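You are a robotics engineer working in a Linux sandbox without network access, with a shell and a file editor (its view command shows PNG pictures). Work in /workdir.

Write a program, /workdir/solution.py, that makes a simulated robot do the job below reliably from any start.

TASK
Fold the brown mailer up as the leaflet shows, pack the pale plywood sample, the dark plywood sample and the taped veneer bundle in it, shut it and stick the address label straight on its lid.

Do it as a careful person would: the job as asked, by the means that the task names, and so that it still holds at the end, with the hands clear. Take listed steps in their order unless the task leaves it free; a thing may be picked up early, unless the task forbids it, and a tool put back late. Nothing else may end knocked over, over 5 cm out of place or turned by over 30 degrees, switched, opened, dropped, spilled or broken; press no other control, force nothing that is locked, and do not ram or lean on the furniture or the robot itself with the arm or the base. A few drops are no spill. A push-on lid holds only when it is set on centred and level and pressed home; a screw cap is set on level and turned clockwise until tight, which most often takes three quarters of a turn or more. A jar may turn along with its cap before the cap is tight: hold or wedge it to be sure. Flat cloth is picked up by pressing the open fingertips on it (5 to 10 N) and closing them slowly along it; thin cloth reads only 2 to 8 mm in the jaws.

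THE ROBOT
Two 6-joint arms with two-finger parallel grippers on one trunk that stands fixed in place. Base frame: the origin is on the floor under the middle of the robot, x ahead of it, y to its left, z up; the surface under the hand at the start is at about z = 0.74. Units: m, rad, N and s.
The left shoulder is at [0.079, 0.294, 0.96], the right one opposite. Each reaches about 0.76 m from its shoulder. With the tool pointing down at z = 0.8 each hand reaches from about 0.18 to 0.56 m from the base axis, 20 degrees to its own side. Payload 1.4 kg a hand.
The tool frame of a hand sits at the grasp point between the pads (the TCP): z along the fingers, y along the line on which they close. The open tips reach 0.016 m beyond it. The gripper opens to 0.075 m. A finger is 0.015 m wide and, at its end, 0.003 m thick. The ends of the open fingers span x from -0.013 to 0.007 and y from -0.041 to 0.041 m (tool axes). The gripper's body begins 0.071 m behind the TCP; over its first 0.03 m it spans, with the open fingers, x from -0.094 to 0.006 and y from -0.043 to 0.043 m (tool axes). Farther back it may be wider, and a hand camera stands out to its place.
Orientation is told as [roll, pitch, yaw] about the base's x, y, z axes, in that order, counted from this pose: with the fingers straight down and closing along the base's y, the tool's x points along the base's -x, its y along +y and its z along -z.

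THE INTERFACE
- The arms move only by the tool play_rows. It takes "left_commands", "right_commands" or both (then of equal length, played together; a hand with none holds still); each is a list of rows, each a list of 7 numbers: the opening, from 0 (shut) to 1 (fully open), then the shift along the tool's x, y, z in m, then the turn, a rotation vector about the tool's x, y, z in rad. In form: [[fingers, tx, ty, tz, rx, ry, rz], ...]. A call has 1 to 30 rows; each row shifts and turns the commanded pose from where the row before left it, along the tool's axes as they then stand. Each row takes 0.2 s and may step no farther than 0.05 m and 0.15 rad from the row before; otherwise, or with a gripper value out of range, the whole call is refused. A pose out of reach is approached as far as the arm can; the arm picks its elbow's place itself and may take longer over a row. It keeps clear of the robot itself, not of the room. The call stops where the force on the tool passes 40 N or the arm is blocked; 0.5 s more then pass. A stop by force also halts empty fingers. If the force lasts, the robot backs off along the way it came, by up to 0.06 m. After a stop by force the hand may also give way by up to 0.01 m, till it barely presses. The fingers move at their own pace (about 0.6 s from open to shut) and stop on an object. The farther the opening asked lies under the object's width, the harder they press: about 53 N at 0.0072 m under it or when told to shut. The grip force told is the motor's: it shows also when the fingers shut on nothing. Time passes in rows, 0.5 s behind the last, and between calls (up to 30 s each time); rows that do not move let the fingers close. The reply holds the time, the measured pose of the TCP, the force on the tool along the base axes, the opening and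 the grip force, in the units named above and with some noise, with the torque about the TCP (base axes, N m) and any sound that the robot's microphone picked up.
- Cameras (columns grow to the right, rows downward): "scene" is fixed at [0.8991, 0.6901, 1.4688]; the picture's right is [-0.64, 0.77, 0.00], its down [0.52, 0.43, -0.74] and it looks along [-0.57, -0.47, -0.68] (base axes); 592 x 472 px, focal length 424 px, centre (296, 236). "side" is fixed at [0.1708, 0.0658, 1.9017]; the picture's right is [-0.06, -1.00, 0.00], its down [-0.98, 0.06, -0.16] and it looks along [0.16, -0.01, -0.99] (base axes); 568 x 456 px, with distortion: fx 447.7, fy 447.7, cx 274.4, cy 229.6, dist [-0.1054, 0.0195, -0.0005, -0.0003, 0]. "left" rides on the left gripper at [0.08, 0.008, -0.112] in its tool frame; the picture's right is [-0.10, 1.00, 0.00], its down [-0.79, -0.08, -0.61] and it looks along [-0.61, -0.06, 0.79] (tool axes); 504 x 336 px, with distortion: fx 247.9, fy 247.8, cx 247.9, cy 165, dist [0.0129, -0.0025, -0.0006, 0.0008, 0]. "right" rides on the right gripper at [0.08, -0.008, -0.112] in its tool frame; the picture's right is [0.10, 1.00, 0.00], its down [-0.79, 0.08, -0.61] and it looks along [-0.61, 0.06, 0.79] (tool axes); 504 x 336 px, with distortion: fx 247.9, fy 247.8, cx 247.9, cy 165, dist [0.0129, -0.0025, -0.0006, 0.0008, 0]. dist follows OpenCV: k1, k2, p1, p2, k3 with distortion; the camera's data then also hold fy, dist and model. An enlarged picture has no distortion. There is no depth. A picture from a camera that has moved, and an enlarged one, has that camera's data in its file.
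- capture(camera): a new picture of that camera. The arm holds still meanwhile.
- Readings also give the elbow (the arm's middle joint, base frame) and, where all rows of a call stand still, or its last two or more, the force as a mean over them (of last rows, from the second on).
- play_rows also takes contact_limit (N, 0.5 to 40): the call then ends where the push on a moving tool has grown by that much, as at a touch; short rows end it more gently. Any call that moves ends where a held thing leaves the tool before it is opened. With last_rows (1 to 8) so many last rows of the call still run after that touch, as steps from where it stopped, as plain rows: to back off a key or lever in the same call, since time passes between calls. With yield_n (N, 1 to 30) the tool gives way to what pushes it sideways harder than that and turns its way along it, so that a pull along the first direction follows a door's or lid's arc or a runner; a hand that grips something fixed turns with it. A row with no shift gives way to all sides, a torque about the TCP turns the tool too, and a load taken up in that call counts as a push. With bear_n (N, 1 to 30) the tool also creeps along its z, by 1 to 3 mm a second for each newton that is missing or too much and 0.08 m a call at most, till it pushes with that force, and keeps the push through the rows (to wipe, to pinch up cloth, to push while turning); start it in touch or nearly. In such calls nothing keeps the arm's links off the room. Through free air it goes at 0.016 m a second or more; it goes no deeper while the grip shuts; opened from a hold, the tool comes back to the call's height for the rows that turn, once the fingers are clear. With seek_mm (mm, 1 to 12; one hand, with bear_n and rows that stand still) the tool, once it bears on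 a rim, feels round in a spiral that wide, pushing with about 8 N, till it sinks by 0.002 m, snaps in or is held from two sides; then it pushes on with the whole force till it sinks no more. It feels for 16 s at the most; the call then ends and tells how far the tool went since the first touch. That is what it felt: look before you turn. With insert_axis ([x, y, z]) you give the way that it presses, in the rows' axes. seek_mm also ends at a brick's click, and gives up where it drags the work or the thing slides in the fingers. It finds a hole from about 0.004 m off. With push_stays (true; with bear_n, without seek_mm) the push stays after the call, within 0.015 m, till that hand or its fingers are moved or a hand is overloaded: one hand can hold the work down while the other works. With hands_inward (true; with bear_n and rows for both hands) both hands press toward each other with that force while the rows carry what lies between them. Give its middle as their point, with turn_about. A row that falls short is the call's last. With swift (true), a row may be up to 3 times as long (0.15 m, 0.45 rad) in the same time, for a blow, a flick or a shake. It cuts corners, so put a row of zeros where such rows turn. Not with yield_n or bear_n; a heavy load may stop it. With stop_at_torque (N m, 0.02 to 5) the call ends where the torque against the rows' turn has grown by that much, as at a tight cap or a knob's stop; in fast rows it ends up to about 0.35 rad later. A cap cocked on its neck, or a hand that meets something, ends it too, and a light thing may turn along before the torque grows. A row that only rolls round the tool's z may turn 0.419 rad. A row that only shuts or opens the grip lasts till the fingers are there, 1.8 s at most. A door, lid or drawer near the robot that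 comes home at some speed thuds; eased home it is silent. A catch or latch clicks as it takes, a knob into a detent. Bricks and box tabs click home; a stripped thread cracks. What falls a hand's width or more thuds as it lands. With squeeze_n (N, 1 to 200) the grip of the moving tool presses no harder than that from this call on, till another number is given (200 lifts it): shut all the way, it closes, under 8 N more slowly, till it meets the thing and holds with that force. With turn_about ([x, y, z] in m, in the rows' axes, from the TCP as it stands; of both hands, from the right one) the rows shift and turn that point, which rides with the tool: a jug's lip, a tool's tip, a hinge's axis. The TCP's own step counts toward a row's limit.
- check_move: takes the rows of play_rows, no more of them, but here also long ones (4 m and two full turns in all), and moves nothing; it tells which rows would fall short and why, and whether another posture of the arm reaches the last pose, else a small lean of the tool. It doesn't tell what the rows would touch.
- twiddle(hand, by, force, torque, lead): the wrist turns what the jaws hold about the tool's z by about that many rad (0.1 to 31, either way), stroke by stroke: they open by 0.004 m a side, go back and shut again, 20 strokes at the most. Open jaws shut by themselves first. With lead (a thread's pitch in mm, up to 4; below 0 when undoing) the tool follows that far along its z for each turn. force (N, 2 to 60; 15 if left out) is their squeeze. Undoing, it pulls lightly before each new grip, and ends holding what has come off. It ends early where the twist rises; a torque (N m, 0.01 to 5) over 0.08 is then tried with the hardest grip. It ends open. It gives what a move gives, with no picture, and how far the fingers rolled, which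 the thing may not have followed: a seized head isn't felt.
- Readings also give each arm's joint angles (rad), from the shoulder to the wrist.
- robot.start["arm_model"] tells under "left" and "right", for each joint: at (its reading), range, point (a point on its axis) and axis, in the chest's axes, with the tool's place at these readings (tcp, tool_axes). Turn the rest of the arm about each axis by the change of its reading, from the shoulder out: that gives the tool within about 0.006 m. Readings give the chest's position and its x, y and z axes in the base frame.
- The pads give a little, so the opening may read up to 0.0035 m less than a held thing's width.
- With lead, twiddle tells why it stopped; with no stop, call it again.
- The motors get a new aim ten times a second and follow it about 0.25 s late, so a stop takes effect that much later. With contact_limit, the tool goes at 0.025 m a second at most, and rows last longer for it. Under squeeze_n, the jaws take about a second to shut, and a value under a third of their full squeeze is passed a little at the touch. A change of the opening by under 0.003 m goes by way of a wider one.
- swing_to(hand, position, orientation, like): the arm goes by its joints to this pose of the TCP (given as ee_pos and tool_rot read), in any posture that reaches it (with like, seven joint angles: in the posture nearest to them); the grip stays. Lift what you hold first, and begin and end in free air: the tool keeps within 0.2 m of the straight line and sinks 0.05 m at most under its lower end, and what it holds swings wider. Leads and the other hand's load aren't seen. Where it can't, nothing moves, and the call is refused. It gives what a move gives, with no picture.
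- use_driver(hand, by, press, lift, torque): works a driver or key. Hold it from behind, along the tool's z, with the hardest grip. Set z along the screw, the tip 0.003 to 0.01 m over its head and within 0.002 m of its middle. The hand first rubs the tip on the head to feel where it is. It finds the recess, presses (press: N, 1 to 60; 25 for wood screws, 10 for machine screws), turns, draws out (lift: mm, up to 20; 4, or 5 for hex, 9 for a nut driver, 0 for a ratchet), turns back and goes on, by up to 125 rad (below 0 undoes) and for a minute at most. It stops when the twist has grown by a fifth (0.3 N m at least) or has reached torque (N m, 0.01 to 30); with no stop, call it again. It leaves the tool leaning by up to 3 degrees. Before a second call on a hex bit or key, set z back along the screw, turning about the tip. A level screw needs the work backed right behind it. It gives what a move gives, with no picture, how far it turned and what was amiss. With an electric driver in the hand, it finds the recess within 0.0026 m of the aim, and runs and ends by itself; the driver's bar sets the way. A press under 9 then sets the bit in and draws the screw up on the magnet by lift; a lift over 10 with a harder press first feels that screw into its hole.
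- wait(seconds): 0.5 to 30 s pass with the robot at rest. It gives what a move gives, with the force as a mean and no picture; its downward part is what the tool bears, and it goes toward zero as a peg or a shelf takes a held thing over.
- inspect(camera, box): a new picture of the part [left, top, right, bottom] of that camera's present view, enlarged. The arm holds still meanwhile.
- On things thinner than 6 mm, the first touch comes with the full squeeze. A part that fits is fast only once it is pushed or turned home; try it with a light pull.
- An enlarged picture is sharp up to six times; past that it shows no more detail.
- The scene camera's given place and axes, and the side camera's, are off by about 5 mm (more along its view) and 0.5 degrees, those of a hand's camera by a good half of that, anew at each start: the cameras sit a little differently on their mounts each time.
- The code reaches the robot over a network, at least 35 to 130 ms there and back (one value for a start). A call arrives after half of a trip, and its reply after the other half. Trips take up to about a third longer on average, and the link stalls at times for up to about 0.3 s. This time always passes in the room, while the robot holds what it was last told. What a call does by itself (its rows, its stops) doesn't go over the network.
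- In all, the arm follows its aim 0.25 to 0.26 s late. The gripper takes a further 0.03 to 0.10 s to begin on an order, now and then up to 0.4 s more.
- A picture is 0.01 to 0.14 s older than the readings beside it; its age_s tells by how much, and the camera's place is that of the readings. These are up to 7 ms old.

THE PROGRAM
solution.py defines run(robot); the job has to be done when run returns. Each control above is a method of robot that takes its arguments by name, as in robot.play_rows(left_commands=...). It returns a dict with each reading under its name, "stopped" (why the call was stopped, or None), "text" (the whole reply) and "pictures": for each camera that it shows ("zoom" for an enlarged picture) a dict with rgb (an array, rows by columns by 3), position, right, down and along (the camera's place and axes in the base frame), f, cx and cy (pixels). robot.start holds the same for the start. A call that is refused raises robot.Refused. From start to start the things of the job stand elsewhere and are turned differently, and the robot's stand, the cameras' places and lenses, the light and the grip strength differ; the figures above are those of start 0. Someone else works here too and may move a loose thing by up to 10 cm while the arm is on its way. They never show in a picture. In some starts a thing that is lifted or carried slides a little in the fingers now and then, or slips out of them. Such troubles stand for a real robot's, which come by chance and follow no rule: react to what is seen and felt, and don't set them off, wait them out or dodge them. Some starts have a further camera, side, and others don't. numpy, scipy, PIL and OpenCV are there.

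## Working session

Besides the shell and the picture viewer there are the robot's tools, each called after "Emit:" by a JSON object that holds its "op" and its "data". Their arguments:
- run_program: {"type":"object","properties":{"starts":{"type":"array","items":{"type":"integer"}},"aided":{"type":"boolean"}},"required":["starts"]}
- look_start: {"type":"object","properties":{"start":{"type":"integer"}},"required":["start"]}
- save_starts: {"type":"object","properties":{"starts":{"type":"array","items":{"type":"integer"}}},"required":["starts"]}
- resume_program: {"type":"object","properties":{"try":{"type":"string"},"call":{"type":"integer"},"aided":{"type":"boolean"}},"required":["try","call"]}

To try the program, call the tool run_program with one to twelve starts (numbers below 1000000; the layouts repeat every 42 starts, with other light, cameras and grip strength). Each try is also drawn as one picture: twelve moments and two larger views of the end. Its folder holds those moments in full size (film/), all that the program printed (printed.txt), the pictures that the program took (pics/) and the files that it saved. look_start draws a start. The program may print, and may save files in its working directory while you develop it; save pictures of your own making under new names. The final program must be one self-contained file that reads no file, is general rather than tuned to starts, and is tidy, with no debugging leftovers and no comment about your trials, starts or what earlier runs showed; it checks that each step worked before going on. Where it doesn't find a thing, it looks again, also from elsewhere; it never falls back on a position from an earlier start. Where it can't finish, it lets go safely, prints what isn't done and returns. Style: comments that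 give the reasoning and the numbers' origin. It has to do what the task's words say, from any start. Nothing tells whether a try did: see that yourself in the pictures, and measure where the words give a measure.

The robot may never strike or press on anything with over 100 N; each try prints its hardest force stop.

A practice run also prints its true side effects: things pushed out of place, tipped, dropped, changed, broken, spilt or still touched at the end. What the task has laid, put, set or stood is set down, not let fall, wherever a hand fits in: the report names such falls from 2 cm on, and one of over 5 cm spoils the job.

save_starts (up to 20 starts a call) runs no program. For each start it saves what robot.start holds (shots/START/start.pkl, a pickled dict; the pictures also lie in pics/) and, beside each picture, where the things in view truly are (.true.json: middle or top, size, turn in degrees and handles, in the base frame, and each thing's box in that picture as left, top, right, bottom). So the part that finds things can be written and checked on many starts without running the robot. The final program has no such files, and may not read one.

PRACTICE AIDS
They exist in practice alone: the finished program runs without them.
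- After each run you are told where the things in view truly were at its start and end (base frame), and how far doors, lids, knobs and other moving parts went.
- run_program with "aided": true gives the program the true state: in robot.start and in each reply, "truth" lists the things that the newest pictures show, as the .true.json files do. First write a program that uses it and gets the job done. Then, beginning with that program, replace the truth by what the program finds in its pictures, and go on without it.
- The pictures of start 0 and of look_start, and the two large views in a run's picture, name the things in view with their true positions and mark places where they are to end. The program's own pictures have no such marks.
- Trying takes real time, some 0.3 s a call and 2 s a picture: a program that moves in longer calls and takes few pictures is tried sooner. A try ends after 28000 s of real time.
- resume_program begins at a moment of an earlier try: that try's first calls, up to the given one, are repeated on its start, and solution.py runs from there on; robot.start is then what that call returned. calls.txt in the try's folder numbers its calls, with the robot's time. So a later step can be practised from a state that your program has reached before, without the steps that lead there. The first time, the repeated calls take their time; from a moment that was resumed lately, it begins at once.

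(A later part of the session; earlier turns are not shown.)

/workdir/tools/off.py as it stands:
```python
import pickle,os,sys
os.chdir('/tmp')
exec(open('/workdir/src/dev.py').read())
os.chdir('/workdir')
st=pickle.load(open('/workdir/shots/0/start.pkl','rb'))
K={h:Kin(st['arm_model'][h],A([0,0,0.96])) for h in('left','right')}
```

```bash
cd /workdir; cat src/lib.py src/geo.py
```

```text
import numpy as np, cv2, time, copy, pickle, os
from scipy.spatial.transform import Rotation as Rot
np.set_printoptions(precision=1,suppress=True,linewidth=200)
A=np.array; rad=np.radians; deg=np.degrees; norm=np.linalg.norm
START=int((os.path.basename(os.getcwd())+'start0').split('start')[1]); VAR=START//42
LOG=open('log.txt','w'); REC=open('rec.pkl','wb')
def log(*a): print(*a,file=LOG,flush=True)
def unit(v): v=A(v,float); return v/norm(v)
def expm(v): return cv2.Rodrigues(A(v,float))[0]
def logm(R): return Rot.from_matrix(R).as_rotvec()
def rot(ax,d): return expm(unit(ax)*rad(d))
def frame(z,x):
    z=unit(z); x=unit(A(x,float)-z*(z@A(x,float))); return np.stack([x,np.cross(z,x),z],1)
def dirv(tilt,az): return A([np.sin(rad(tilt))*np.cos(rad(az)),np.sin(rad(tilt))*np.sin(rad(az)),-np.cos(rad(tilt))])
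def aim(tilt,az,roll=0):
    """tool pointing toward az, tilt from straight down; roll 0 has the camera underneath/behind, +90 on the left of the pointing way"""
    return frame(dirv(tilt,az),dirv(tilt-90,az))@rot(Z,roll)
X,Y,Z=np.eye(3)
TIP=A([2.,0,15]); KJ=A([80,80,80,10,10,10.]); DEAD=rad([.24,.68,.42,.3,.4,.4]); TABLE=740.; GIVE=A([.001,.001,.0008,.006,.006,.006])
LIM=A([[-2.583,3.019],[-1.536,2.059],[.035,3.054],[-1.536,1.536],[.035,3.107],[-2.059,2.059]])
LEFT,RIGHT=-1,1; NAME={LEFT:'left',RIGHT:'right'}
L1,L2,L3,KINK,WRIST=264.,252.3,73.5,.2405,A([44.,0,167.])
class Short(Exception): pass
class Stopped(Short): pass
def fk(h,q):
    """place and axes of the tool, and a point on each joint's axis and that axis, for joint angles q[...,6]"""
    q1,q2,q3,q4,q5,q6=np.moveaxis(q[...,None],-2,0); sin,cos=np.sin,np.cos
    er=X*cos(h*q1)+Y*sin(h*q1); et=Y*cos(h*q1)-X*sin(h*q1); d=lambda a:er*sin(a)+Z*cos(a); ph=q2+q3+q4
    p0=A([60,-300*h,960.])+0*er; p1=p0+20*er; p2=p1+L1*d(q2); p3=p2+L2*d(q2+q3-KINK); w=p3+L3*d(ph)
    x=d(ph+np.pi/2); y=et*sin(q5)-h*d(ph)*cos(q5); z=h*et*cos(q5)+d(ph)*sin(q5)
    R=np.stack([x*cos(q6)+h*y*sin(q6),y*cos(q6)-h*x*sin(q6),z],-1)
    return w+R@WRIST,R,np.stack([p0,p1,p2,p3,w,w],-2),np.stack([h*Z+0*er,et,et,et,h*x,h*z],-2)
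def ik(h,p,R):
    """joint angles for poses p[...,3], R[...,3,3] and the least distance to a joint's end (below 0: out of reach)"""
    w=p-R@WRIST-[60,-300*h,960]; az=np.arctan2(w[...,1],w[...,0]); er=np.stack([np.cos(az),np.sin(az),0*az],-1); et=np.cross(Z,er)
    dot=lambda a,b:(a*b).sum(-1); x,z=R[...,0],R[...,2]
    be=np.arcsin(np.clip(dot(z,et),-1,1)); ph=np.arctan2(dot(z,er),z[...,2])%(2*np.pi)
    n=-er*np.cos(ph)[...,None]+Z*np.sin(ph)[...,None]; ro=np.arctan2(dot(x,np.cross(n,z)),-dot(x,n))
    r=dot(w,er)-20-L3*np.sin(ph); u=w[...,2]-L3*np.cos(ph); c=(r*r+u*u-L1*L1-L2*L2)/(2*L1*L2); e=np.arccos(np.clip(c,-1,1))
    q2=np.arctan2(r,u)-np.arctan2(L2*np.sin(e),L1+L2*np.cos(e)); q=np.stack([h*az,q2,e+KINK,ph-q2-e-KINK,np.pi/2-h*be,h*ro],-1)
    return q,np.minimum(np.minimum(q-LIM[:,0],LIM[:,1]-q).min(-1),2*(.97-c))
class G:
    """goal of a hand: tool point pt at p with axes R (box frame), opening g in mm, pressing with F"""
    def __init__(s,p,R,g=0,F=(0,0,0),pt=TIP): s.p=A(p,float); s.R=R; s.g=g; s.F=A(F,float); s.pt=A(pt,float)
    def but(s,**k):
        d=dict(p=s.p,R=s.R,g=s.g,F=s.F,pt=s.pt); d.update(k); return G(**d)
    def by(s,*d,**k): return s.but(p=s.p+A(d),**k)
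    def side(s,h):
        if h==RIGHT: return s
        m=A([-1,1,1]); t=A([1,-1,1]); return G(s.p*m,m[:,None]*s.R*t,s.g,s.F*m,s.pt*t)
def mount(h): return frame([-.609,h*.0597,.791],[h*.0975,.9952,0]),A([80,-8.*h,-111.6])
def weight(O,W,hand):
    """torque of the arm's own weight about each joint, N m"""
    c=A([O[0],(O[1]+O[2])/2,(O[2]+O[3])/2,O[4],O[4],hand]); m=A([0,1.2,1,.5,0,.9])*.00981
    M=np.cumsum(m[::-1])[::-1]; lever=np.cumsum((c*m[:,None])[::-1],0)[::-1]-O*M[:,None]
    return lever[:,0]*W[:,1]-lever[:,1]*W[:,0]
# spread of the hidden errors: joint zeros, joint give per N m, joint play, link lengths, base tilt, base shift, camera turn, camera shift
SPREAD=np.r_[rad([2,1.5,1.5,2.5,1.5,4]),0,.001,.001,.005,.005,0,rad([.06]*6),[2]*5,rad([.5,.5]),12,12,4,rad([.25]*3),3,3,3]
USUAL=np.r_[[0]*6,0,.0009,.0005,.005,.005,0,rad([-.13,-.04,-.01,0,-.07,-.04]),[0]*16]
def true_pose(h,q,play,cal):
    p,R,O,W=fk(h,q); p,R,O,W=fk(h,q+cal[:6]+cal[6:12]*weight(O,W,p+R@[-44,0,-90.])+cal[12:18]*play/DEAD)
    d=O[1:5]-O[:4]; p=p+cal[18:22]@(d/norm(d,axis=1)[:,None])+cal[22]*W[1]; Q=expm([cal[23],cal[24],0])
    return O[0]+Q@(p-O[0])+cal[25:28],Q@R
def true_camera(h,q,play,cal):
    p,R=true_pose(h,q,play,cal); Rm,pm=mount(h); return R@expm(cal[28:31])@Rm,p+R@(pm+cal[31:34])
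class Arm:
    def __init__(s,h,start): s.h=h; s.cal=USUAL.copy(); s.doubt=np.eye(len(USUAL)); s.read(start); s.g=s.opening; s.rest()
    def pose(s,q): return true_pose(s.h,q,s.play,s.cal)
    def solve(s,p,R,q):
        """joint readings that truly put the tool at p, R; q is a posture near by"""
        for _ in range(2):
            pt,Rt=s.pose(q); pn,Rn,_,_=fk(s.h,q); q,m=ik(s.h,p+pn-pt,R@Rt.T@Rn)
        return q,m
    def read(s,l):
        n=NAME[s.h]; s.qm=np.delete(A(l[n+'_joint angles']),2); s.opening=l[n+'_opening']*1000; s.force=A(l[n+'_force']); s.grip=l[n+'_grasp_force']
    def rest(s): s.q=s.qm.copy(); s.qc=s.qm.copy(); s.F=np.zeros(3); s.play=np.zeros(6); s.bend=np.zeros(6); s.trim=np.zeros(6); s.pt=TIP
    def state(s): return {k:getattr(s,k) for k in('q','qc','F','play','bend','trim','pt','g','cal')}
class Rig:
    def __init__(s,robot):
        s.r=robot; s.last=robot.start; s.arm={h:Arm(h,robot.start) for h in NAME}; s.th={}; s.ang={}
        s.cams=dict(robot.start['pictures'])
        if CMD:
            for h in NAME: s.arm[h].__dict__.update(CMD[h])
            s.th,s.ang=CMD['th'],CMD['ang']; s.set(*CMD['box'])
        s.truth()
    def truth(s):
        for t in s.last.get('truth',[]):
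            s.th[t['name']]=t
            if 'now' in t: s.ang[''.join(w[0] for w in t['name'].split()[2:])]=t['now']
    def box(s):
        m=s.th['brown mailer']; s.set(m['centre'][0]*1000,m['centre'][1]*1000,m['yaw']); s.blocks={}; s.things={}
        for n,t in s.th.items():
            c=A(t['centre'])*1000 if 'centre' in t else 0
            if n=='address label':
                s.things['label']=(*c[:2],t['yaw']); s.feeder=getattr(s,'feeder',None) or Block([*(c+38*rot(Z,t['yaw'])@Y)[:2],777],t['yaw'],[60,59,38]); s.blocks['feeder']=s.feeder
            elif 'sample' in n or 'bundle' in n: k=n.split()[0]; s.things[k]=(*c[:2],t['yaw']); s.blocks[k]=Block(c,t['yaw'],A(t['size'])*500)
    def set(s,x,y,yaw): s.c=A([x,y,TABLE]); s.yaw=yaw; s.M=rot(Z,yaw)
    def into(s,g,pose):
        """a goal given in the frame of a thing at this pose, in the mailer's frame"""
        M=s.M.T@rot(Z,pose[2]); return g.but(p=s.M.T@([*pose[:2],TABLE]-s.c)+M@g.p,R=M@g.R,F=M@g.F)
    def world(s,x,y,yaw): return (*(s.c+s.M@[x,y,0])[:2],s.yaw+yaw)
    def at(s,h,pt=TIP):
        p,R=s.arm[h].pose(s.arm[h].qm-s.arm[h].bend); return s.M.T@(p+R@pt-s.c)
    def axes(s,h): return s.M.T@s.arm[h].pose(s.arm[h].qm-s.arm[h].bend)[1]
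    def goal(s,h,pt=TIP):
        a=s.arm[h]; p,R=a.pose(a.q); return G(s.M.T@(p+R@pt-s.c),s.M.T@R,a.g,s.M.T@a.F,pt)
    def need(s,h):
        """the further force that would bring the tool point to its goal"""
        a=s.arm[h]; p,R,O,W=fk(h,a.q); J=np.cross(W,p+R@a.pt-O); C=J.T@(J/KJ[:,None])/1000+1.5*np.eye(3)
        return s.M.T@np.linalg.solve(C,s.M@(s.goal(h,a.pt).p-s.at(h,a.pt)))
    def go(s,T,v=40,tag='',hold=0,w=0.12,rows=1,tries=1,**k):
        T={h:(g if isinstance(g,list) else [g]) for h,g in T.items()}
        seq={h:[] for h in T}; cur={h:s.arm[h].state() for h in T}
        for i in range(max(map(len,T.values()))):
            n=rows; leg={}
            for h,gs in T.items():
                g=gs[min(i,len(gs)-1)]; c=cur[h]; p,R=s.arm[h].pose(c['q']); p=p+R@g.pt
                dp=s.c+s.M@g.p-p; dr=logm(R.T@s.M@g.R); dF=s.M@g.F-c['F']; leg[h]=(g,p,R,dp,dr,dF,c['F'],c['g'],c['pt'])
                n=max(n,int(np.ceil(max(norm(dp)/v,norm(dr)/w,norm(dF)/5)-1e-3)))
            for h,(g,p,R,dp,dr,dF,F0,g0,pt0) in leg.items():
                for j in range(1,n+1):
                    u=j/n; c=cur[h]; Q=R@expm(dr*u); P=p+dp*u; q,m=s.arm[h].solve(P-Q@g.pt,Q,c['q'])
                    if m<-.03: raise Short(f'{tag} {h} ik {deg(m):.0f} leg {i} {deg(q).round()}')
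                    pn,Rn,O,W=fk(h,q); F=F0+dF*u; play=np.clip(c['play']+2*(q-c['q']),-DEAD,DEAD)
                    J=np.cross(W,pn+Rn@(pt0+(g.pt-pt0)*u)-O); tau=J@F/1000; tau*=min(1,92/(norm(tau*(1/KJ+GIVE)@J)+1e-6))
                    qc=np.clip(q+play+c['trim']+tau*(1/KJ+GIVE),LIM[:,0]+.01,LIM[:,1]-.01)
                    cur[h]=dict(q=q,bend=tau*GIVE,trim=c['trim'],qc=qc,F=F,play=play,pt=g.pt,g=g0+(g.g-g0)*u); seq[h].append(cur[h])
        for h in seq: seq[h]+=[seq[h][-1]]*hold
        others={h:s.goal(h,a.pt) for h,a in s.arm.items() if h not in T and a.F.any()}
        try: s.play(seq,tag,**k)
        except Stopped:
            if not tries: raise
            if others: s.go(others,tries=0)
            left={h:g[int(np.argmin([norm(e.p-s.at(h,e.pt)) for e in g])):] for h,g in T.items()}; s.go(left,v=v*.7,tag=tag,hold=hold,w=w,tries=tries-1,**k)
    def exact(s,h,g,within=1.2,**k):
        """goes to a goal in free air and takes out what the joints' friction leaves"""
        s.go({h:g},**k); a=s.arm[h]
        for _ in range(4):
            if max(norm(s.at(h,pt)-s.goal(h,pt).p) for pt in(TIP+Y*a.g/2,TIP-Y*a.g/2))<within: break
            e=np.clip(a.q-a.qm,-.02,.02); s.play({h:[dict(a.state(),trim=a.trim+e,qc=a.qc+e)]},'')
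    def grip(s,h,g,hold=1,**k):
        a=s.arm[h]; s.go({h:s.goal(h,a.pt).but(g=g)},hold=hold,**k)
    def joints(s,Q,g=None,tag=''):
        seq={}
        for h,way in Q.items():
            a=s.arm[h]; q0,play=a.q,a.play; seq[h]=[]
            for q in np.atleast_2d(way):
                play=np.clip(play+2*(q-q0),-DEAD,DEAD); n=int(np.ceil(np.abs(q-q0).max()/.1))
                seq[h]+=[dict(q=v,qc=v+play,F=np.zeros(3),play=play,bend=np.zeros(6),trim=np.zeros(6),pt=TIP,g=a.g if g is None else g) for v in np.linspace(q0,q,n+1)[1:]]; q0=q
        n=max(map(len,seq.values()))
        if n: s.play({h:v+v[-1:]*(n-len(v)) for h,v in seq.items() if v},tag)
    def balls(s,h): a=s.arm[h]; return balls(h,a.q+a.cal[:6],a.g)+a.cal[25:28].astype(np.float32)
    def play(s,seq,tag,**k):
        T=seq; h=list(T)[0]
        steps=[]; prev={h:s.arm[h].state() for h in T}
        for i in range(len(seq[h])):
            ends={h:(fk(h,prev[h]['qc']),fk(h,seq[h][i]['qc'])) for h in T}
            n=int(np.ceil(max(max(norm(b[0]-a[0])/48,norm(logm(a[1].T@b[1]))/.145,1e-3) for a,b in ends.values())))
            for j in range(1,n+1): steps.append({h:dict(seq[h][i],qc=prev[h]['qc']+(seq[h][i]['qc']-prev[h]['qc'])*j/n) for h in T})
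            prev={h:seq[h][i] for h in T}
        for i in range(0,len(steps),30):
            kw={NAME[h]+'_commands':[] for h in T}
            for st in steps[i:i+30]:
                for h,c in st.items():
                    a=s.arm[h]; p,R,_,_=fk(h,a.qc); p1,R1,_,_=fk(h,c['qc']); a.__dict__.update(c)
                    kw[NAME[h]+'_commands'].append([float(np.clip(c['g']/75,0,1)),*(R.T@(p1-p)/1000),*logm(R.T@R1)])
            s.last=s.r.play_rows(**kw,**k); s.truth()
            for a in s.arm.values(): a.read(s.last)
            extra=[l for l in s.last['text'].split('\n') if len(l)>100 or not l.startswith(('t:','left_','right_','chest','left joints','right joints','stops so far'))]
            if extra: log('   !!',' | '.join(extra)[:400])
            reset=any('commanded pose is now' in l for l in extra)
            if reset:
                for h in s.arm: s.arm[h].rest()
            pickle.dump((tag,{**{h:a.state() for h,a in s.arm.items()},'th':s.th,'ang':s.ang,'box':(*s.c[:2],s.yaw)},{a:b for a,b in s.last.items() if a!='pictures'}),REC); REC.flush()
            if reset: s.show(tag,T); log('   q',deg(s.arm[h].qm).round()); raise Stopped('stopped')
            if any('reach' in l for l in extra): s.show(tag,T); raise Short('short')
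        if tag: s.show(tag,T)
    def follow(s,h,goals,cap=5,tags=None,**k):
        dF=np.zeros(3)
        for i,g in enumerate(goals):
            s.go({h:g.but(F=g.F+dF)},tag=f'{tags}{i}' if tags else '',**k); dF=dF+.7*s.need(h); dF*=min(1,cap/norm(dF))
    def show(s,tag='',T=(LEFT,RIGHT)):
        o=f"{tag} {s.last['t']}"; f=lambda v:' '.join(f'{x:.0f}' for x in v)
        for h in T:
            a=s.arm[h]; t=s.at(h,a.pt)
            o+=f" {NAME[h][0].upper()}[{f(t)}] d[{f(t-s.goal(h,a.pt).p)}] F[{f(s.M.T@a.force)}]"+(f" o{a.opening:.0f}" if a.opening>.5 else '')
        if 'brown mailer' in s.th:
            m=s.th['brown mailer']; t=f" box[{f(s.M.T@(A(m['centre'])*1000-s.c))}]{m['yaw']-s.yaw:.0f}/{m['tilt']}".replace('-0','0')
            if t!=getattr(s,'bt',''): o+=t
            s.bt=t
        old=getattr(s,'shown',{}); log(o.replace('-0','0'),' '.join(f'{k}={v:.0f}' for k,v in sorted(s.ang.items()) if abs(v-old.get(k,0))>1.9))
        s.shown={k:(v if abs(v-old.get(k,0))>1.9 else old.get(k,0)) for k,v in s.ang.items()}
    def zoom(s,cam,p=(0,0,30),w=400):
        if cam not in s.cams: s.cams.update(s.r.capture(camera=cam)['pictures'])
        c=s.cams[cam]; d=(s.c+s.M@A(p,float))/1000-c['position']; z=d@c['along']; u=A([c['cx'],c['cy']])+c['f']*A([d@c['right'],d@c['down']])/z
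        h=w/1000*c['f']/z/2; H,Wd=c['rgb'].shape[:2]
        s.last=s.r.inspect(camera=cam,box=[max(0,int(u[0]-h)),max(0,int(u[1]-h*.8)),min(Wd,int(u[0]+h)),min(H,int(u[1]+h*.8))]); s.truth()
# ---- blank model (mm, box frame; origin on the table under the middle of the base) ----
def _mirror(half): return half+[(-x,y) for x,y in half[::-1]]
def _arc(cx,cy,r,a,b,n=4): return [(cx+r*np.cos(t),cy+r*np.sin(t)) for t in rad(np.linspace(a,b,n))]
PANELS={
 'base':(None,None,None,_mirror([(103.3,-61.5),(103.3,61.5)])),
 'fw':('base',(0,-61.5),(0,-1),_mirror([(0,-114.6),(7.8,-117.8),(11,-125.6),(101.2,-125.6),(101.2,-61.5)])[:-1]),
 'bw':('base',(0,61.5),(0,1),_mirror([(101.2,61.5),(101.2,124.3)])),
 'l':('bw',(0,124.3),(0,1),_mirror([(93.4,124.3),(93.4,244.2)])),
 'tf':('l',(0,244.2),(0,1),_mirror([(88.2,244.2)]+_arc(65.2,280.2,23,0,90))),
}
for _n,_s in (('r',1),('l',-1)):
    _m=lambda P,t=1:[(_s*x,t*y) for x,y in P]
    _ear=[(100,66),(154.6,66),(158.6,70),(158.6,107.6),(133.4,121.2),(100,123.6)]
    PANELS[_n+'fe']=('fw',(_s*100,0),(_s,0),_m(_ear,-1))
    PANELS[_n+'be']=('bw',(_s*100,0),(_s,0),_m(_ear))
    PANELS[_n+'ow']=('base',(_s*103.3,0),(_s,0),_m([(103.3,-63.2),(166.3,-63.2),(166.3,63.2),(103.3,63.2)]))
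    PANELS[_n+'wt']=(_n+'ow',(_s*166.3,0),(_s,0),_m([(166.3,-59),(173.1,-59),(173.1,59),(166.3,59)]))
    PANELS[_n+'iw']=(_n+'wt',(_s*173.1,0),(_s,0),_m([(173.1,-58.8),(235.8,-56.2),(235.8,56.2),(173.1,58.8)]))
    PANELS[_n+'lw']=('l',(_s*92,0),(_s,0),_m([(92,238.8),(147,220),(147,178.8),(132.6,155.6),(120.6,140.8),(110.6,133.6),(100.6,129.6),(92,128.4)]))
def fold(ang):
    """rotation and shift that take each flat panel's points to where they are at these crease angles"""
    T={}
    for n,(par,at,out,_) in PANELS.items():
        if par is None: T[n]=(np.eye(3),np.zeros(3)); continue
        h=A([at[0],at[1],1.5]); R=rot([out[1],-out[0],0],ang.get(n,0)); Rp,tp=T[par]
        T[n]=(Rp@R,Rp@(h-R@h)+tp)
    return T
def on(ang,n,x,y,z=1.5): R,t=fold(ang)[n]; return R@A([x,y,z])+t
```

```bash
cd /workdir; cat src/plan.py src/vis.py
```

```text
# ---- room for the hands ----
def half_planes(poly):
    hull=cv2.convexHull(A(poly,np.float32))[:,0]; d=np.roll(hull,-1,0)-hull; n=d[:,::-1]*[1,-1]/norm(d,axis=1)[:,None]
    return n.astype(np.float32),(n*hull).sum(1).astype(np.float32)
SIDES={n:half_planes(p[3]) for n,p in PANELS.items()}
# a finger as balls: x, z, radius (half its thickness there)
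FINGER=A([(x,z,r) for z,r,xs in((6,2,(5,-9)),(-4,2.7,(4,-7,-16)),(-14,3.7,(3,-10,-22)),(-27,6.3,(1,-14,-28)),(-41,9.5,(-2,-20,-36)),(-55,11.5,(-5,-28,-52,-76))) for x in xs])
BODY=A([(x,y,-76,14) for x in(-80,-56,-32,-8) for y in(-31,0,31)]+[(-44,0,z,32) for z in(-108,-140,-172)]+[(82,0,-114,22),(50,0,-121,12),(20,0,-125,12)],float)
FOREARM=np.linspace(0,1,6)[:,None]
RADIUS=np.r_[FINGER[:,2],FINGER[:,2],BODY[:,3],[38]*len(FOREARM)].astype(np.float32)
BEHIND=TIP[2]-np.r_[FINGER[:,1],FINGER[:,1],BODY[:,2],[-250]*len(FOREARM)]
WANT=np.clip(.11*BEHIND,1,20).astype(np.float32)
BULK=BEHIND>50
def balls(h,q,opening):
    p,R,O,_=fk(h,q); f=np.vstack([np.c_[FINGER[:,0],s*(opening/2+FINGER[:,2]),FINGER[:,1]] for s in(1,-1)]+[BODY[:,:3]])
    return np.concatenate([p[...,None,:]+f@np.swapaxes(R,-1,-2),O[...,2:3,:]+FOREARM*(O[...,3:4,:]-O[...,2:3,:])],-2).astype(np.float32)
class Block:
    def __init__(s,centre,yaw,half): s.c=A(centre,np.float32); s.R=rot(Z,yaw).astype(np.float32); s.half=A(half,np.float32)
    def away(s,P): return norm(np.maximum(np.abs((P-s.c)@s.R)-s.half,0),axis=-1)
ROBOT=[Block([0,0,885],0,[165,420,55])]
def room(b,B,ang,touch=(),detail=False,metric=False):
    """the least clearance of each set of balls B, as a share of what is wanted; the finger ends may touch the panels in touch"""
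    gaps={'table':B[...,2]-TABLE,'robot':np.where(BEHIND<200,ROBOT[0].away(B),999),**{n:k.away(B) for n,k in b.blocks.items()}}; P=B.reshape(-1,3).T
    for n,(R,t) in fold(ang).items():
        side,reach=SIDES[n]; W=b.M@R@np.c_[np.r_[side.T,[0*reach]],Z]; d=W.T.astype(np.float32)@P-((b.c+b.M@t)@W+[*reach,1.5]).astype(np.float32)[:,None]
        gaps[n]=(np.sqrt(np.maximum(d[:-1].max(0),0)**2+d[-1]**2)-1.5).reshape(B.shape[:-1])
    for n in touch: gaps[n][...,BEHIND<touch[n]]=999
    if metric: return np.minimum.reduce(list(gaps.values())).min(-1)
    if detail: return {n:(round(float(((g-RADIUS)/WANT).min()),1),int(BEHIND[((g-RADIUS)/WANT).argmin()])) for n,g in gaps.items() if ((g-RADIUS)/WANT).min()<1}
    return ((np.minimum.reduce(list(gaps.values()))-RADIUS)/WANT).min(-1)
def apart(B,C):
    """the gap between each arm B[k] and the other arm C"""
    if not B.size: return np.zeros(B.shape[:-2])
    B=B[...,BULK,:]; C=C[BULK]; d=(B*B).sum(-1)[...,None]+(C*C).sum(-1)-2*B@C.T
    return (np.sqrt(np.maximum(d,0))-RADIUS[BULK,None]-RADIUS[BULK]).min((-1,-2))
def cramp(share): return np.where(share<.3,np.inf,4*np.maximum(1.3-share,0)**2)
def crowd(gap): return np.where(gap<25,np.inf,(np.maximum(70-gap,0)/25)**2)
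def rate(b,h,p,R,opening,ang,touch=(),pt=TIP):
    """joint angles, balls and cost of poses with the tool point pt at p; the cost is infinite where the arm can't be"""
    R=b.M@R; q,m=ik(h,b.c+p@b.M.T-R@pt-b.arm[h].cal[25:28],R); qr=q-b.arm[h].cal[:6]; m=deg(np.minimum(np.minimum(qr-LIM[:,0],LIM[:,1]-qr).min(-1),m+.05))
    ok=m>4; B=np.zeros((len(q),len(RADIUS),3),np.float32); cost=np.full(len(q),np.inf)
    if ok.any(): B[ok]=balls(h,q[ok],opening)+b.arm[h].cal[25:28].astype(np.float32); cost[ok]=cramp(room(b,B[ok],ang,touch))+(np.maximum(18-m[ok],0)/10)**2
    return q,B,cost
POSES=A([aim(t,az,r) for t in range(0,85,12) for az in np.arange(0,360,360/max(1,round(30*np.sin(rad(t))))) for r in range(0,360,15)])
class Stage:
    """a place of the finger tips, the creases' angles at that moment, and how much of the fingers may touch which panels"""
    def __init__(s,p,ang,touch=(),opening=0,like=None): s.p=A(p,float); s.ang=ang; s.touch=touch; s.opening=opening; s.like=like
    def place(s,R): return s.p+0*R[:,0],s.like(R) if s.like else np.zeros(len(R))
END=A([(x,y*r,z,r) for x,z,r in [(5,13.5,1.4),(-2,13.5,1.4),*FINGER[:14]] for y in(1,-1)],np.float32)
class Contact(Stage):
    """the shut fingers lie against the outer face of panel n at its point x, y, or gap short of it, with their tip or else their flank"""
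    def __init__(s,n,x,y,ang,gap=0,also=(),most=13):
        s.R,t=fold(ang)[n]; s.at=A([x,y,0]); s.n=s.R[:,2]; s.gap=gap; s.most=most
        Stage.__init__(s,s.R@s.at+t,ang,{k:60 for k in(n,*also)})
    def off(s,R):
        L=(s.at+(END[:,:3]-TIP)@np.swapaxes(s.R.T@R,1,2)).astype(np.float32).reshape(-1,3); r=np.tile(END[:,3],len(R))
        over=np.any([(SIDES[k][0]@L[:,:2].T-SIDES[k][1][:,None]).max(0)<r for k in s.touch],0)
        return np.where(over,L[:,2]+r,0).reshape(len(R),-1).max(1,initial=0)
    def place(s,R): off=s.off(R); return s.p-(off+s.gap)[:,None]*s.n,np.where(off<s.most,(np.maximum(off-4,0)/(.3*s.most))**2,np.inf)
class Posed(Stage):
    """a stage of a few fixed ways of doing a step; goals has one goal for each way"""
    def __init__(s,goals,ang,touch=(),like=0): s.goals=goals; s.p=goals[0].p; s.ang=ang; s.touch=touch; s.opening=goals[0].g; s.like=like
def choices(b,h,stages):
    """for each stage the goals that this hand can take, their balls and cost, and the cost of coming from each goal of the stage before"""
    out=[]; before=None
    for s in stages:
        if isinstance(s,Posed): R=A([g.R for g in s.goals]); p=A([g.p+g.R@(TIP-g.pt) for g in s.goals]); like=s.like+np.zeros(len(R))
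        else: R=POSES[ik(h,b.c+b.M@s.p-b.M@POSES@TIP,b.M@POSES)[1]>0]; p,like=s.place(R) if len(R) else(R[:,0],A([]))
        k=np.flatnonzero(like<np.inf); q,B,c=rate(b,h,p[k],R[k],s.opening,s.ang,s.touch); c+=like[k]; keep=np.argsort(c)[:min(400,(c<np.inf).sum())]
        if not len(keep): log('   no pose',NAME[h],len(out)); return None
        k,q=k[keep],q[keep]; goals=[s.goals[i] if isinstance(s,Posed) else G(p[i],R[i],s.opening) for i in k]; step=None
        if before:
            turn=deg(np.arccos(np.clip((before[1].reshape(-1,9)@R[k].reshape(-1,9).T-1)/2,-1,1)))
            step=np.where(before[0][:,None]==k,0,np.inf) if isinstance(s,Posed) else np.where(turn<33,turn/30+(turn/25)**2,np.inf)
            step[np.abs(before[2][:,None]-q[:,5])>1.2]=np.inf
        out.append((goals,B[keep],c[keep],step)); before=k,R[k],q[:,5]
    return out
def chain(options,other=None,held=99):
    """the cheapest way through the stages (Viterbi): its cost and the goal at each"""
    total=None; back=[]
    for i,(_,B,c,step) in enumerate(options):
        if step is not None: t=total[:,None]+step; back.append(t.argmin(0)); c=c+t.min(0)
        if other is not None and i<held: ok=c<np.inf; c=c.copy(); c[ok]+=crowd(apart(B[ok],other))
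        total=c
    way=[total.argmin()]
    for j in back[::-1]: way.append(j[way[-1]])
    return total.min(),[o[0][i] for o,i in zip(options,way[::-1])]
SPOTS=A([(x,y,4.5) for x in(-66,-44,-22,0,22,44,66) for y in(-44,-22,0,22,44)])
LEANS={o:A([aim(t,az,r) for t in tilts for az in range(0,360,15 if o else 30) for r in rolls if t or not r]) for o,tilts,rolls in((56,(0,14,28,40),(0,180)),(0,(12,24,36,48),range(0,360,45)))}
def holders(b,h,stages,near,most=40):
    """ways for a hand to press on the base through these stages, the better and unlike ones first"""
    found=[]; angs=list({str(s.ang):s.ang for s in stages}.values()); angs.sort(key=lambda a:-sum(a.values())); tips=A([b.c+b.M@s.p for s in stages],np.float32)
    for o,R in LEANS.items():
        p=np.repeat(SPOTS,len(R),0); R=np.tile(R,(len(SPOTS),1,1)); q,B,c=rate(b,h,p,R,o,angs[0],{'base':20}); worst=np.zeros(len(c))
        c+=near(p)+(1+R[:,2,2])*8+(56-o)/28; ok=np.flatnonzero(c<np.inf)
        c[ok]+=(np.maximum(110-(norm(B[ok][:,BULK,None]-tips,axis=-1).min(-1)-RADIUS[BULK]).min(-1),0)/25)**2; ok=ok[np.argsort(c[ok])[:500]]
        for ang in angs: worst[ok]=np.maximum(worst[ok],cramp(room(b,B[ok],ang,{'base':20})))
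        found+=[(c[i]+2*worst[i],G(p[i],R[i],o),B[i]) for i in ok if worst[i]<np.inf]
    out=[]
    for f in sorted(found,key=lambda f:f[0]):
        if all(np.abs(f[2]-e[2])[BEHIND<200].max()>45 for e in out): out.append(f)
        if len(out)==most: break
    return out
def team(b,stages,near,best=(np.inf,),held=99):
    """which hand works and in what poses, and how the other holds the base down"""
    for h in NAME:
        options=choices(b,h,stages)
        if not options: continue
        alone=chain(options)[0]
        if alone>=best[0]: continue
        for c,g,B in holders(b,-h,stages[:held],near):
            if c+alone>=best[0]: break
            total,Rs=chain(options,B,held)
            if c+total<best[0]: best=c+total,h,g,stages,Rs
    return best
def travel(b,h,g,opening=None,load=0):
    """takes a hand to a goal in free air: straight by the joints if that is clear, else by way of one or two other postures"""
    a=b.arm[h]; R=b.M@g.R if isinstance(g,G) else None; o=a.g if opening is None else opening; rng=np.random.default_rng(0)
    q1=g if R is None else a.solve(b.c+b.M@g.p-R@g.pt,R,ik(h,b.c+b.M@g.p-R@g.pt,R)[0])[0]; other=b.balls(-h)
    def free(Q):
        B=balls(h,Q+a.cal[:6],max(o,a.g))+a.cal[25:28].astype(np.float32); share=np.minimum(room(b,B,b.ang),apart(B,other)/45)
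        if load:
            p,R,_,_=fk(h,Q+a.cal[:6]); L=(p+R@TIP+a.cal[25:28]).astype(np.float32)[...,None,:]+0*B; share=np.minimum(share,(room(b,L,b.ang,metric=True)-load)/10)
        return share
    ends=free(A([a.q,q1])); u=np.linspace(0,1,17)[1:-1,None,None]
    def clear(q0,q1,s0,s1):
        far=np.abs(q1-q0).max(-1); need=np.minimum(np.minimum(s0-.1+4*u[...,0]*far,s1-.1+4*(1-u[...,0])*far),1.6)
        return (free(q0+u*(q1-q0))>=need).all(0)
    way=[q1] if clear(a.q[None],q1[None],*ends)[0] else None
    if way is None:
        V=np.clip(a.q+rng.random((500,1))*(q1-a.q)+rng.normal(0,1,(500,6))*rng.uniform(.1,.7,(500,1))-[0,.2,.2,0,0,0],LIM[:,0]+.1,LIM[:,1]-.1)
        V=V[free(V)>1.6][:160]; first=clear(a.q,V,ends[0],2); last=clear(V,q1,2,ends[1]); d=lambda p,q:norm(p-q,axis=-1)
        pairs=sorted((d(a.q,V[i])+d(V[i],V[j])+d(V[j],q1)+.3*(i!=j),i,j) for i in np.flatnonzero(first) for j in np.flatnonzero(last))
        for _,i,j in pairs[:150]:
            if i==j or clear(V[i][None],V[j][None],2,2)[0]: way=[V[i],V[j],q1]; break
        else: raise Short(f'no way {NAME[h]} {ends} {first.sum()} {last.sum()}')
    b.joints({h:way},o)
# ---- pictures ----
CARD=3.
SLOTS=[[(sx*95.4,sy*20),(sx*99.8,sy*20),(sx*99.8,sy*45.5),(sx*95.4,sy*45.5)] for sx in(1,-1) for sy in(1,-1)]
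def inside(poly,P):
    a=A(poly,float); b=np.roll(a,-1,0); d=b-a; y=P[:,1:2]
    return (((a[:,1]>y)!=(b[:,1]>y))&(P[:,0:1]<a[:,0]+(y-a[:,1])*d[:,0]/np.where(d[:,1]==0,1e-9,d[:,1]))).sum(1)%2==1
def on_card(P): return np.any([inside(p[3],P) for p in PANELS.values()],0)&~np.any([inside(s,P) for s in SLOTS],0)
def outline(step=5):
    """points along each panel's border: panel number, place, outward normal, and whether a crease runs there"""
    rows=[]
    for i,(n,(_,_,_,poly)) in enumerate(PANELS.items()):
        for ring in [poly]+(SLOTS if n=='base' else []):
            for a,b in zip(A(ring,float),np.roll(A(ring,float),-1,0)):
                L=norm(b-a)
                if L<3: continue
                k=max(1,int(L/step)); P=a+(b-a)*((np.arange(k)+.5)/k)[:,None]; o=A([b[1]-a[1],a[0]-b[0]])/L
                if inside(ring,P[:1]+.3*o)[0]==(ring is poly): o=-o
                rows.append(np.c_[np.full(k,i),P,np.tile(o,(k,1)),on_card(P+1.2*o)])
    r=np.vstack(rows); return r[:,0].astype(int),np.c_[r[:,1:3],0*r[:,0]],np.c_[r[:,3:5],0*r[:,0]],r[:,5]>0
EDGE_PANEL,EDGE_AT,EDGE_OUT,EDGE_CREASE=outline()
GREEN=A([98,123,100.])
class View:
    def __init__(s,pic):
        rgb=pic['rgb'].astype(np.float32); s.p=A(pic['position'])*1000; s.R=frame(pic['along'],pic['right'])
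        s.f=A([pic['f'],pic.get('fy',pic['f'])]); s.c=A([pic['cx'],pic['cy']]); s.k=pic.get('dist',np.zeros(5))
        c=rgb[::4,::4].reshape(-1,3); c=c[(c[:,1]>1.1*c[:,0])&(c[:,1]>1.05*c[:,2])&(c[:,1]>45)]
        s.rgb=rgb*(GREEN/np.median(c,0) if len(c)>150 else np.ones(3)).astype(np.float32); s.soft=cv2.GaussianBlur(s.rgb,(0,0),.7)
        s.spread=np.r_[[rad(.5)]*3,5,5,5]
    def pixel(s,P,pose=None):
        R,p=pose or (s.R,s.p); d=(P-p)@R; z=np.maximum(d[...,2],5); x,y=np.clip(d[...,0]/z,-1.6,1.6),np.clip(d[...,1]/z,-1.6,1.6); r=x*x+y*y; k=s.k; g=1+k[0]*r+k[1]*r*r
        return np.stack([x*g+2*k[2]*x*y+k[3]*(r+2*x*x),y*g+k[2]*(r+2*y*y)+2*k[3]*x*y],-1)*s.f+s.c
    def sample(s,U,im=None): return cv2.remap(s.soft if im is None else im,U[...,0].astype(np.float32),U[...,1].astype(np.float32),cv2.INTER_LINEAR,borderMode=cv2.BORDER_REPLICATE)
    def within(s,U,m=3): h,w=s.rgb.shape[:2]; return (U[...,0]>m)&(U[...,0]<w-1-m)&(U[...,1]>m)&(U[...,1]<h-1-m)
    def moved(s,x): return expm(x[:3])@s.R,s.p+x[3:]
    def across(s,U,n,L):
        """colours on lines across edge points U, in half pixels: offsets, the fall of red there, and the colours 3 px before and behind"""
        o=np.arange(-L-3,L+3.1,.5); W=U[:,None]+o[:,None]*n[:,None]; C=s.sample(W)
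        return o[6:-6],C[:,4:-8]-C[:,8:-4],C[:,:-12],C[:,12:],s.within(W[:,6:-6])
def warmth(c): return (c[...,0]-c[...,1])/(c.sum(-1)+30)
def yellowness(c): return (c[...,0]-c[...,2])/(c.sum(-1)+30)
def is_card(c): return (warmth(c)>.01)&(yellowness(c)>.065)&(c[...,0]>70)
def is_table(c): return (warmth(c)<-.04)&(c[...,1]>1.08*c[...,2])
def normals(v,P,T,out,pose):
    U=v.pixel(P,pose); t=v.pixel(P+T,pose)-U; n=t[:,::-1]*[1,-1]/np.maximum(norm(t,axis=1),1e-6)[:,None]
    return U,n*np.sign(((v.pixel(P+out,pose)-U)*n).sum(1))[:,None]
def peaks(o,g,ok,L,least):
    """where on each line the step g is strongest, nearer ones preferred, and which lines have a step at all"""
    sc=np.where(ok,g,0)*np.exp(-.5*(o/L)**2); j=np.clip(sc.argmax(1),1,len(o)-2); i=np.arange(len(j)); a,b,c=g[i,j-1],g[i,j],g[i,j+1]
    return o[j]+.5*np.clip(.5*(a-c)/np.minimum(a-2*b+c,-1e-6),-1,1),sc[i,j]>least
def settle(res,x,prior,scale,rounds=4):
    """robust least squares; prior is the information on x about 0. Gives x, the residuals and the information that they add"""
    step=1e-3/np.sqrt(np.diag(prior)); r=res(x); J=np.stack([(res(x+e*h)-r)/h for e,h in zip(np.eye(len(x)),step)],1); dx=0*x
    for _ in range(rounds):
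        w=.25/(1+((r+J@dx)/scale)**2)**1.5/scale**2; H=J.T@(J*w[:,None]); dx=-np.linalg.solve(H+prior,J.T@(w*r)+prior@x)
    return x+dx,r+J@dx,H
def placed(pose): return rot(Z,pose[2]),A([pose[0],pose[1],TABLE])
def flat_edges(v,P,O,pose,L):
    U,n=normals(v,P,np.cross(Z,O),O,pose); o,fall,a,b,ok=v.across(U,n,L)
    d,good=peaks(o,fall[...,0]/(a[...,0]+20),ok&is_card(a)&(is_table(b)|(is_card(b)&(L<5))),L,.06)
    return good,(U+d[:,None]*n)[good],n[good]
def sight(v,pose,prior,L=32):
    """where the camera must be to see the flat blank as it does: the change of its pose, the information on that, and the edge points that fit"""
    M,c=placed(pose); P=(EDGE_AT[~EDGE_CREASE]+CARD*Z)@M.T+c; O=EDGE_OUT[~EDGE_CREASE]@M.T; x=np.zeros(6)
    for l in[l for l in(32,32,24,16,10,6,4,3,3) if l<=L]:
        good,E,n=flat_edges(v,P,O,v.moved(x),l)
        x,r,H=settle(lambda x:((v.pixel(P[good],v.moved(x))-E)*n).sum(1),x,prior,max(.5,l/4))
    return x,H,int((abs(r)<.7).sum())
def find_flat(views):
    """pose of the flat blank: its shape is slid and turned over the pictures laid on the table, then fitted to the edges"""
    px=5; g=np.stack(np.meshgrid(np.arange(-100,1000,px),np.arange(-650,650,px),[TABLE],indexing='ij'),-1)[:,:,0]; votes=0
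    for v in views: U=v.pixel(g); c=v.sample(U); votes=votes+(is_card(c)*1.-is_table(c))*(v.within(U)&((g-v.p)@v.R[:,2]>50))
    t=np.stack(np.meshgrid(*[np.arange(-350,351,px)]*2,indexing='ij'),-1); shape=on_card(t.reshape(-1,2)*1.).reshape(t.shape[:2]).astype(np.float32)
    shape=2*shape-cv2.dilate(shape,np.ones((13,13))); mid=len(t)//2; best=[]
    for yaw in range(0,360,3):
        m=cv2.matchTemplate(np.clip(votes,-1,1).astype(np.float32),cv2.warpAffine(shape,cv2.getRotationMatrix2D((mid,mid),yaw,1),shape.shape),cv2.TM_CCORR)
        i,j=np.unravel_index(m.argmax(),m.shape); best.append((m.max()/np.abs(shape).sum(),*g[i+mid,j+mid,:2],(yaw+270)%360-270))
    score,*pose=max(best); pose=A(pose,float); x=np.zeros(3+6*len(views)); prior=np.diag(1/np.concatenate([[20,20,5]]+[v.spread for v in views])**2)
    def points(x): M,c=placed(pose+x[:3]); return (EDGE_AT[~EDGE_CREASE]+CARD*Z)@M.T+c,EDGE_OUT[~EDGE_CREASE]@M.T
    for L in(24,16,10,6,4,3):
        found=[flat_edges(v,*points(x),v.moved(d),L) for v,d in zip(views,x[3:].reshape(-1,6))]
        def res(x): P=points(x)[0]; return np.concatenate([((v.pixel(P[k],v.moved(d))-E)*n).sum(1) for v,d,(k,E,n) in zip(views,x[3:].reshape(-1,6),found)])
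        x,r,_=settle(res,x,prior,max(.5,L/4))
    return pose+x[:3],score,int((abs(r)<.7).sum())
def finger_outline():
    """points, directions and outward sides of the open fingers' outline as the hand's camera sees it (tool frame)"""
    rows=[]
    for s in(1,-1):
        face=[(x,37.5*s,z) for x,z in((5.5,14.1),(-2.7,14.5),(-6.7,11.5),(-15.2,2),(-26,-14.2),(-36,-29.6))]
        back=[(7.5,(37.5+t)*s,z) for t,z in((1.6,14.6),(3.7,5.6),(5.3,-4.4),(7.2,-14.4),(13.6,-29.4),(19.9,-44.4))]
        for line,out in((face,(0,-s,0)),(back,(0,s,0)),([(6.9,39.4*s,13.8),(6.9,38.2*s,13.8)],(1,0,1))):
            rows+=[np.r_[a+(b-a)*u,unit(b-a),out] for a,b in zip(A(line),A(line)[1:]) for u in(.125,.375,.625,.875)]
    return np.split(A(rows),3,1)
FINGER_AT,FINGER_DIR,FINGER_OUT=finger_outline()
def seat(v,h):
    """how the camera sits on its mount, from the open fingers' outline, and the information on that"""
    Rm,pm=mount(h); pose=lambda x:(expm(x[:3])@Rm,pm+x[3:]); x=np.zeros(6)
    for L in(16,10,6,3,3):
        U,n=normals(v,FINGER_AT,FINGER_DIR,FINGER_OUT,pose(x)); o,fall,a,b,_=v.across(U,n,L)
        d,good=peaks(o,-fall.mean(-1),(is_card(b)|is_table(b))&(b.max(-1)>1.4*a.max(-1)),L,7); E=(U+d[:,None]*n)[good]
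        x,r,H=settle(lambda x:((v.pixel(FINGER_AT[good],pose(x))-E)*n[good]).sum(1),x,np.diag(1/SPREAD[28:]**2),max(.7,L/4))
    return x,H,int((abs(r)<.7).sum())
def read_joints(v,h): Rm,pm=mount(h); R=v.R@Rm.T; return ik(h,v.p-R@pm,R)[0]
def camera_slopes(h,q,play,cal):
    """the camera's true pose, and how it turns and shifts with each hidden error"""
    R,p=true_camera(h,q,play,cal); step=[true_camera(h,q,play,cal+e*1e-3) for e in np.diag(SPREAD)]
    return R,p,np.stack([np.r_[logm(a@R.T),b-p]/1e-3 for a,b in step],1)
def learn(arm,v,pose):
    """one picture of the flat blank improves the arm's hidden errors (a Kalman step, in units of their spread); False if it doesn't fit"""
    q=read_joints(v,arm.h); v.R,v.p,J=camera_slopes(arm.h,q,arm.play,arm.cal); noise=np.diag(np.r_[[.001]*3,[.3]*3]**2); C=J@arm.doubt@J.T+noise
    x,H,n=sight(v,pose,np.linalg.inv(C)); odd=x@np.linalg.solve(C,x); log('  learn',n,round(odd),deg(x[:3]),x[3:])
    if n<60 or odd>40: return False
    R,p=v.moved(x); W=np.linalg.inv(np.eye(6)+H@noise)@H; x=np.linalg.solve(H+1e-9*np.linalg.inv(C),(H+np.linalg.inv(C))@x); info=np.linalg.inv(arm.doubt)+J.T@W@J; g=J.T@W@x
    m,Hm,k=seat(v,arm.h)
    if k>50: D=np.diag(SPREAD)[28:]; info=info+D.T@Hm@D/4; g=g+D.T@Hm@(m-arm.cal[28:])/4
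    arm.doubt=np.linalg.inv(info); arm.cal=arm.cal+SPREAD*(arm.doubt@g); v.R,v.p=R,p
    return True
AWAY=A([-.2,.2,1.3,1.5,1.57,0])
LOOKS=A([[-.1,.35,1.84,1.1,1.04,-.32],[.07,-.38,2.24,.76,1.08,-.61],[.34,-.22,2.79,-.41,1.3,-1.46],[1.01,.29,2.25,-.19,2,-1.45],[.68,.45,1.86,.32,1.86,-1.55],
         [.74,.98,.82,1.1,1.25,-1.14],[1.03,.49,1.62,1.25,2.02,-.27],[.96,.95,.82,1.37,1.92,1.13],[.28,.27,2.29,-.13,1.18,1.81]])
def survey(b):
    key=str(START%42)
    b.box(); b.joints({h:AWAY for h in NAME},75)
    if key in CALS:
        for h in NAME: b.arm[h].cal=A(CALS[key][h])
        return
    pose=[*b.c[:2],b.yaw]
    for h in NAME:
        for q in LOOKS: b.joints({h:q}); learn(b.arm[h],View(b.r.capture(camera=NAME[h])['pictures'][NAME[h]]),pose)
        b.joints({h:AWAY})
    pickle.dump({h:b.arm[h].cal for h in NAME},open('cal.pkl','wb'))
```

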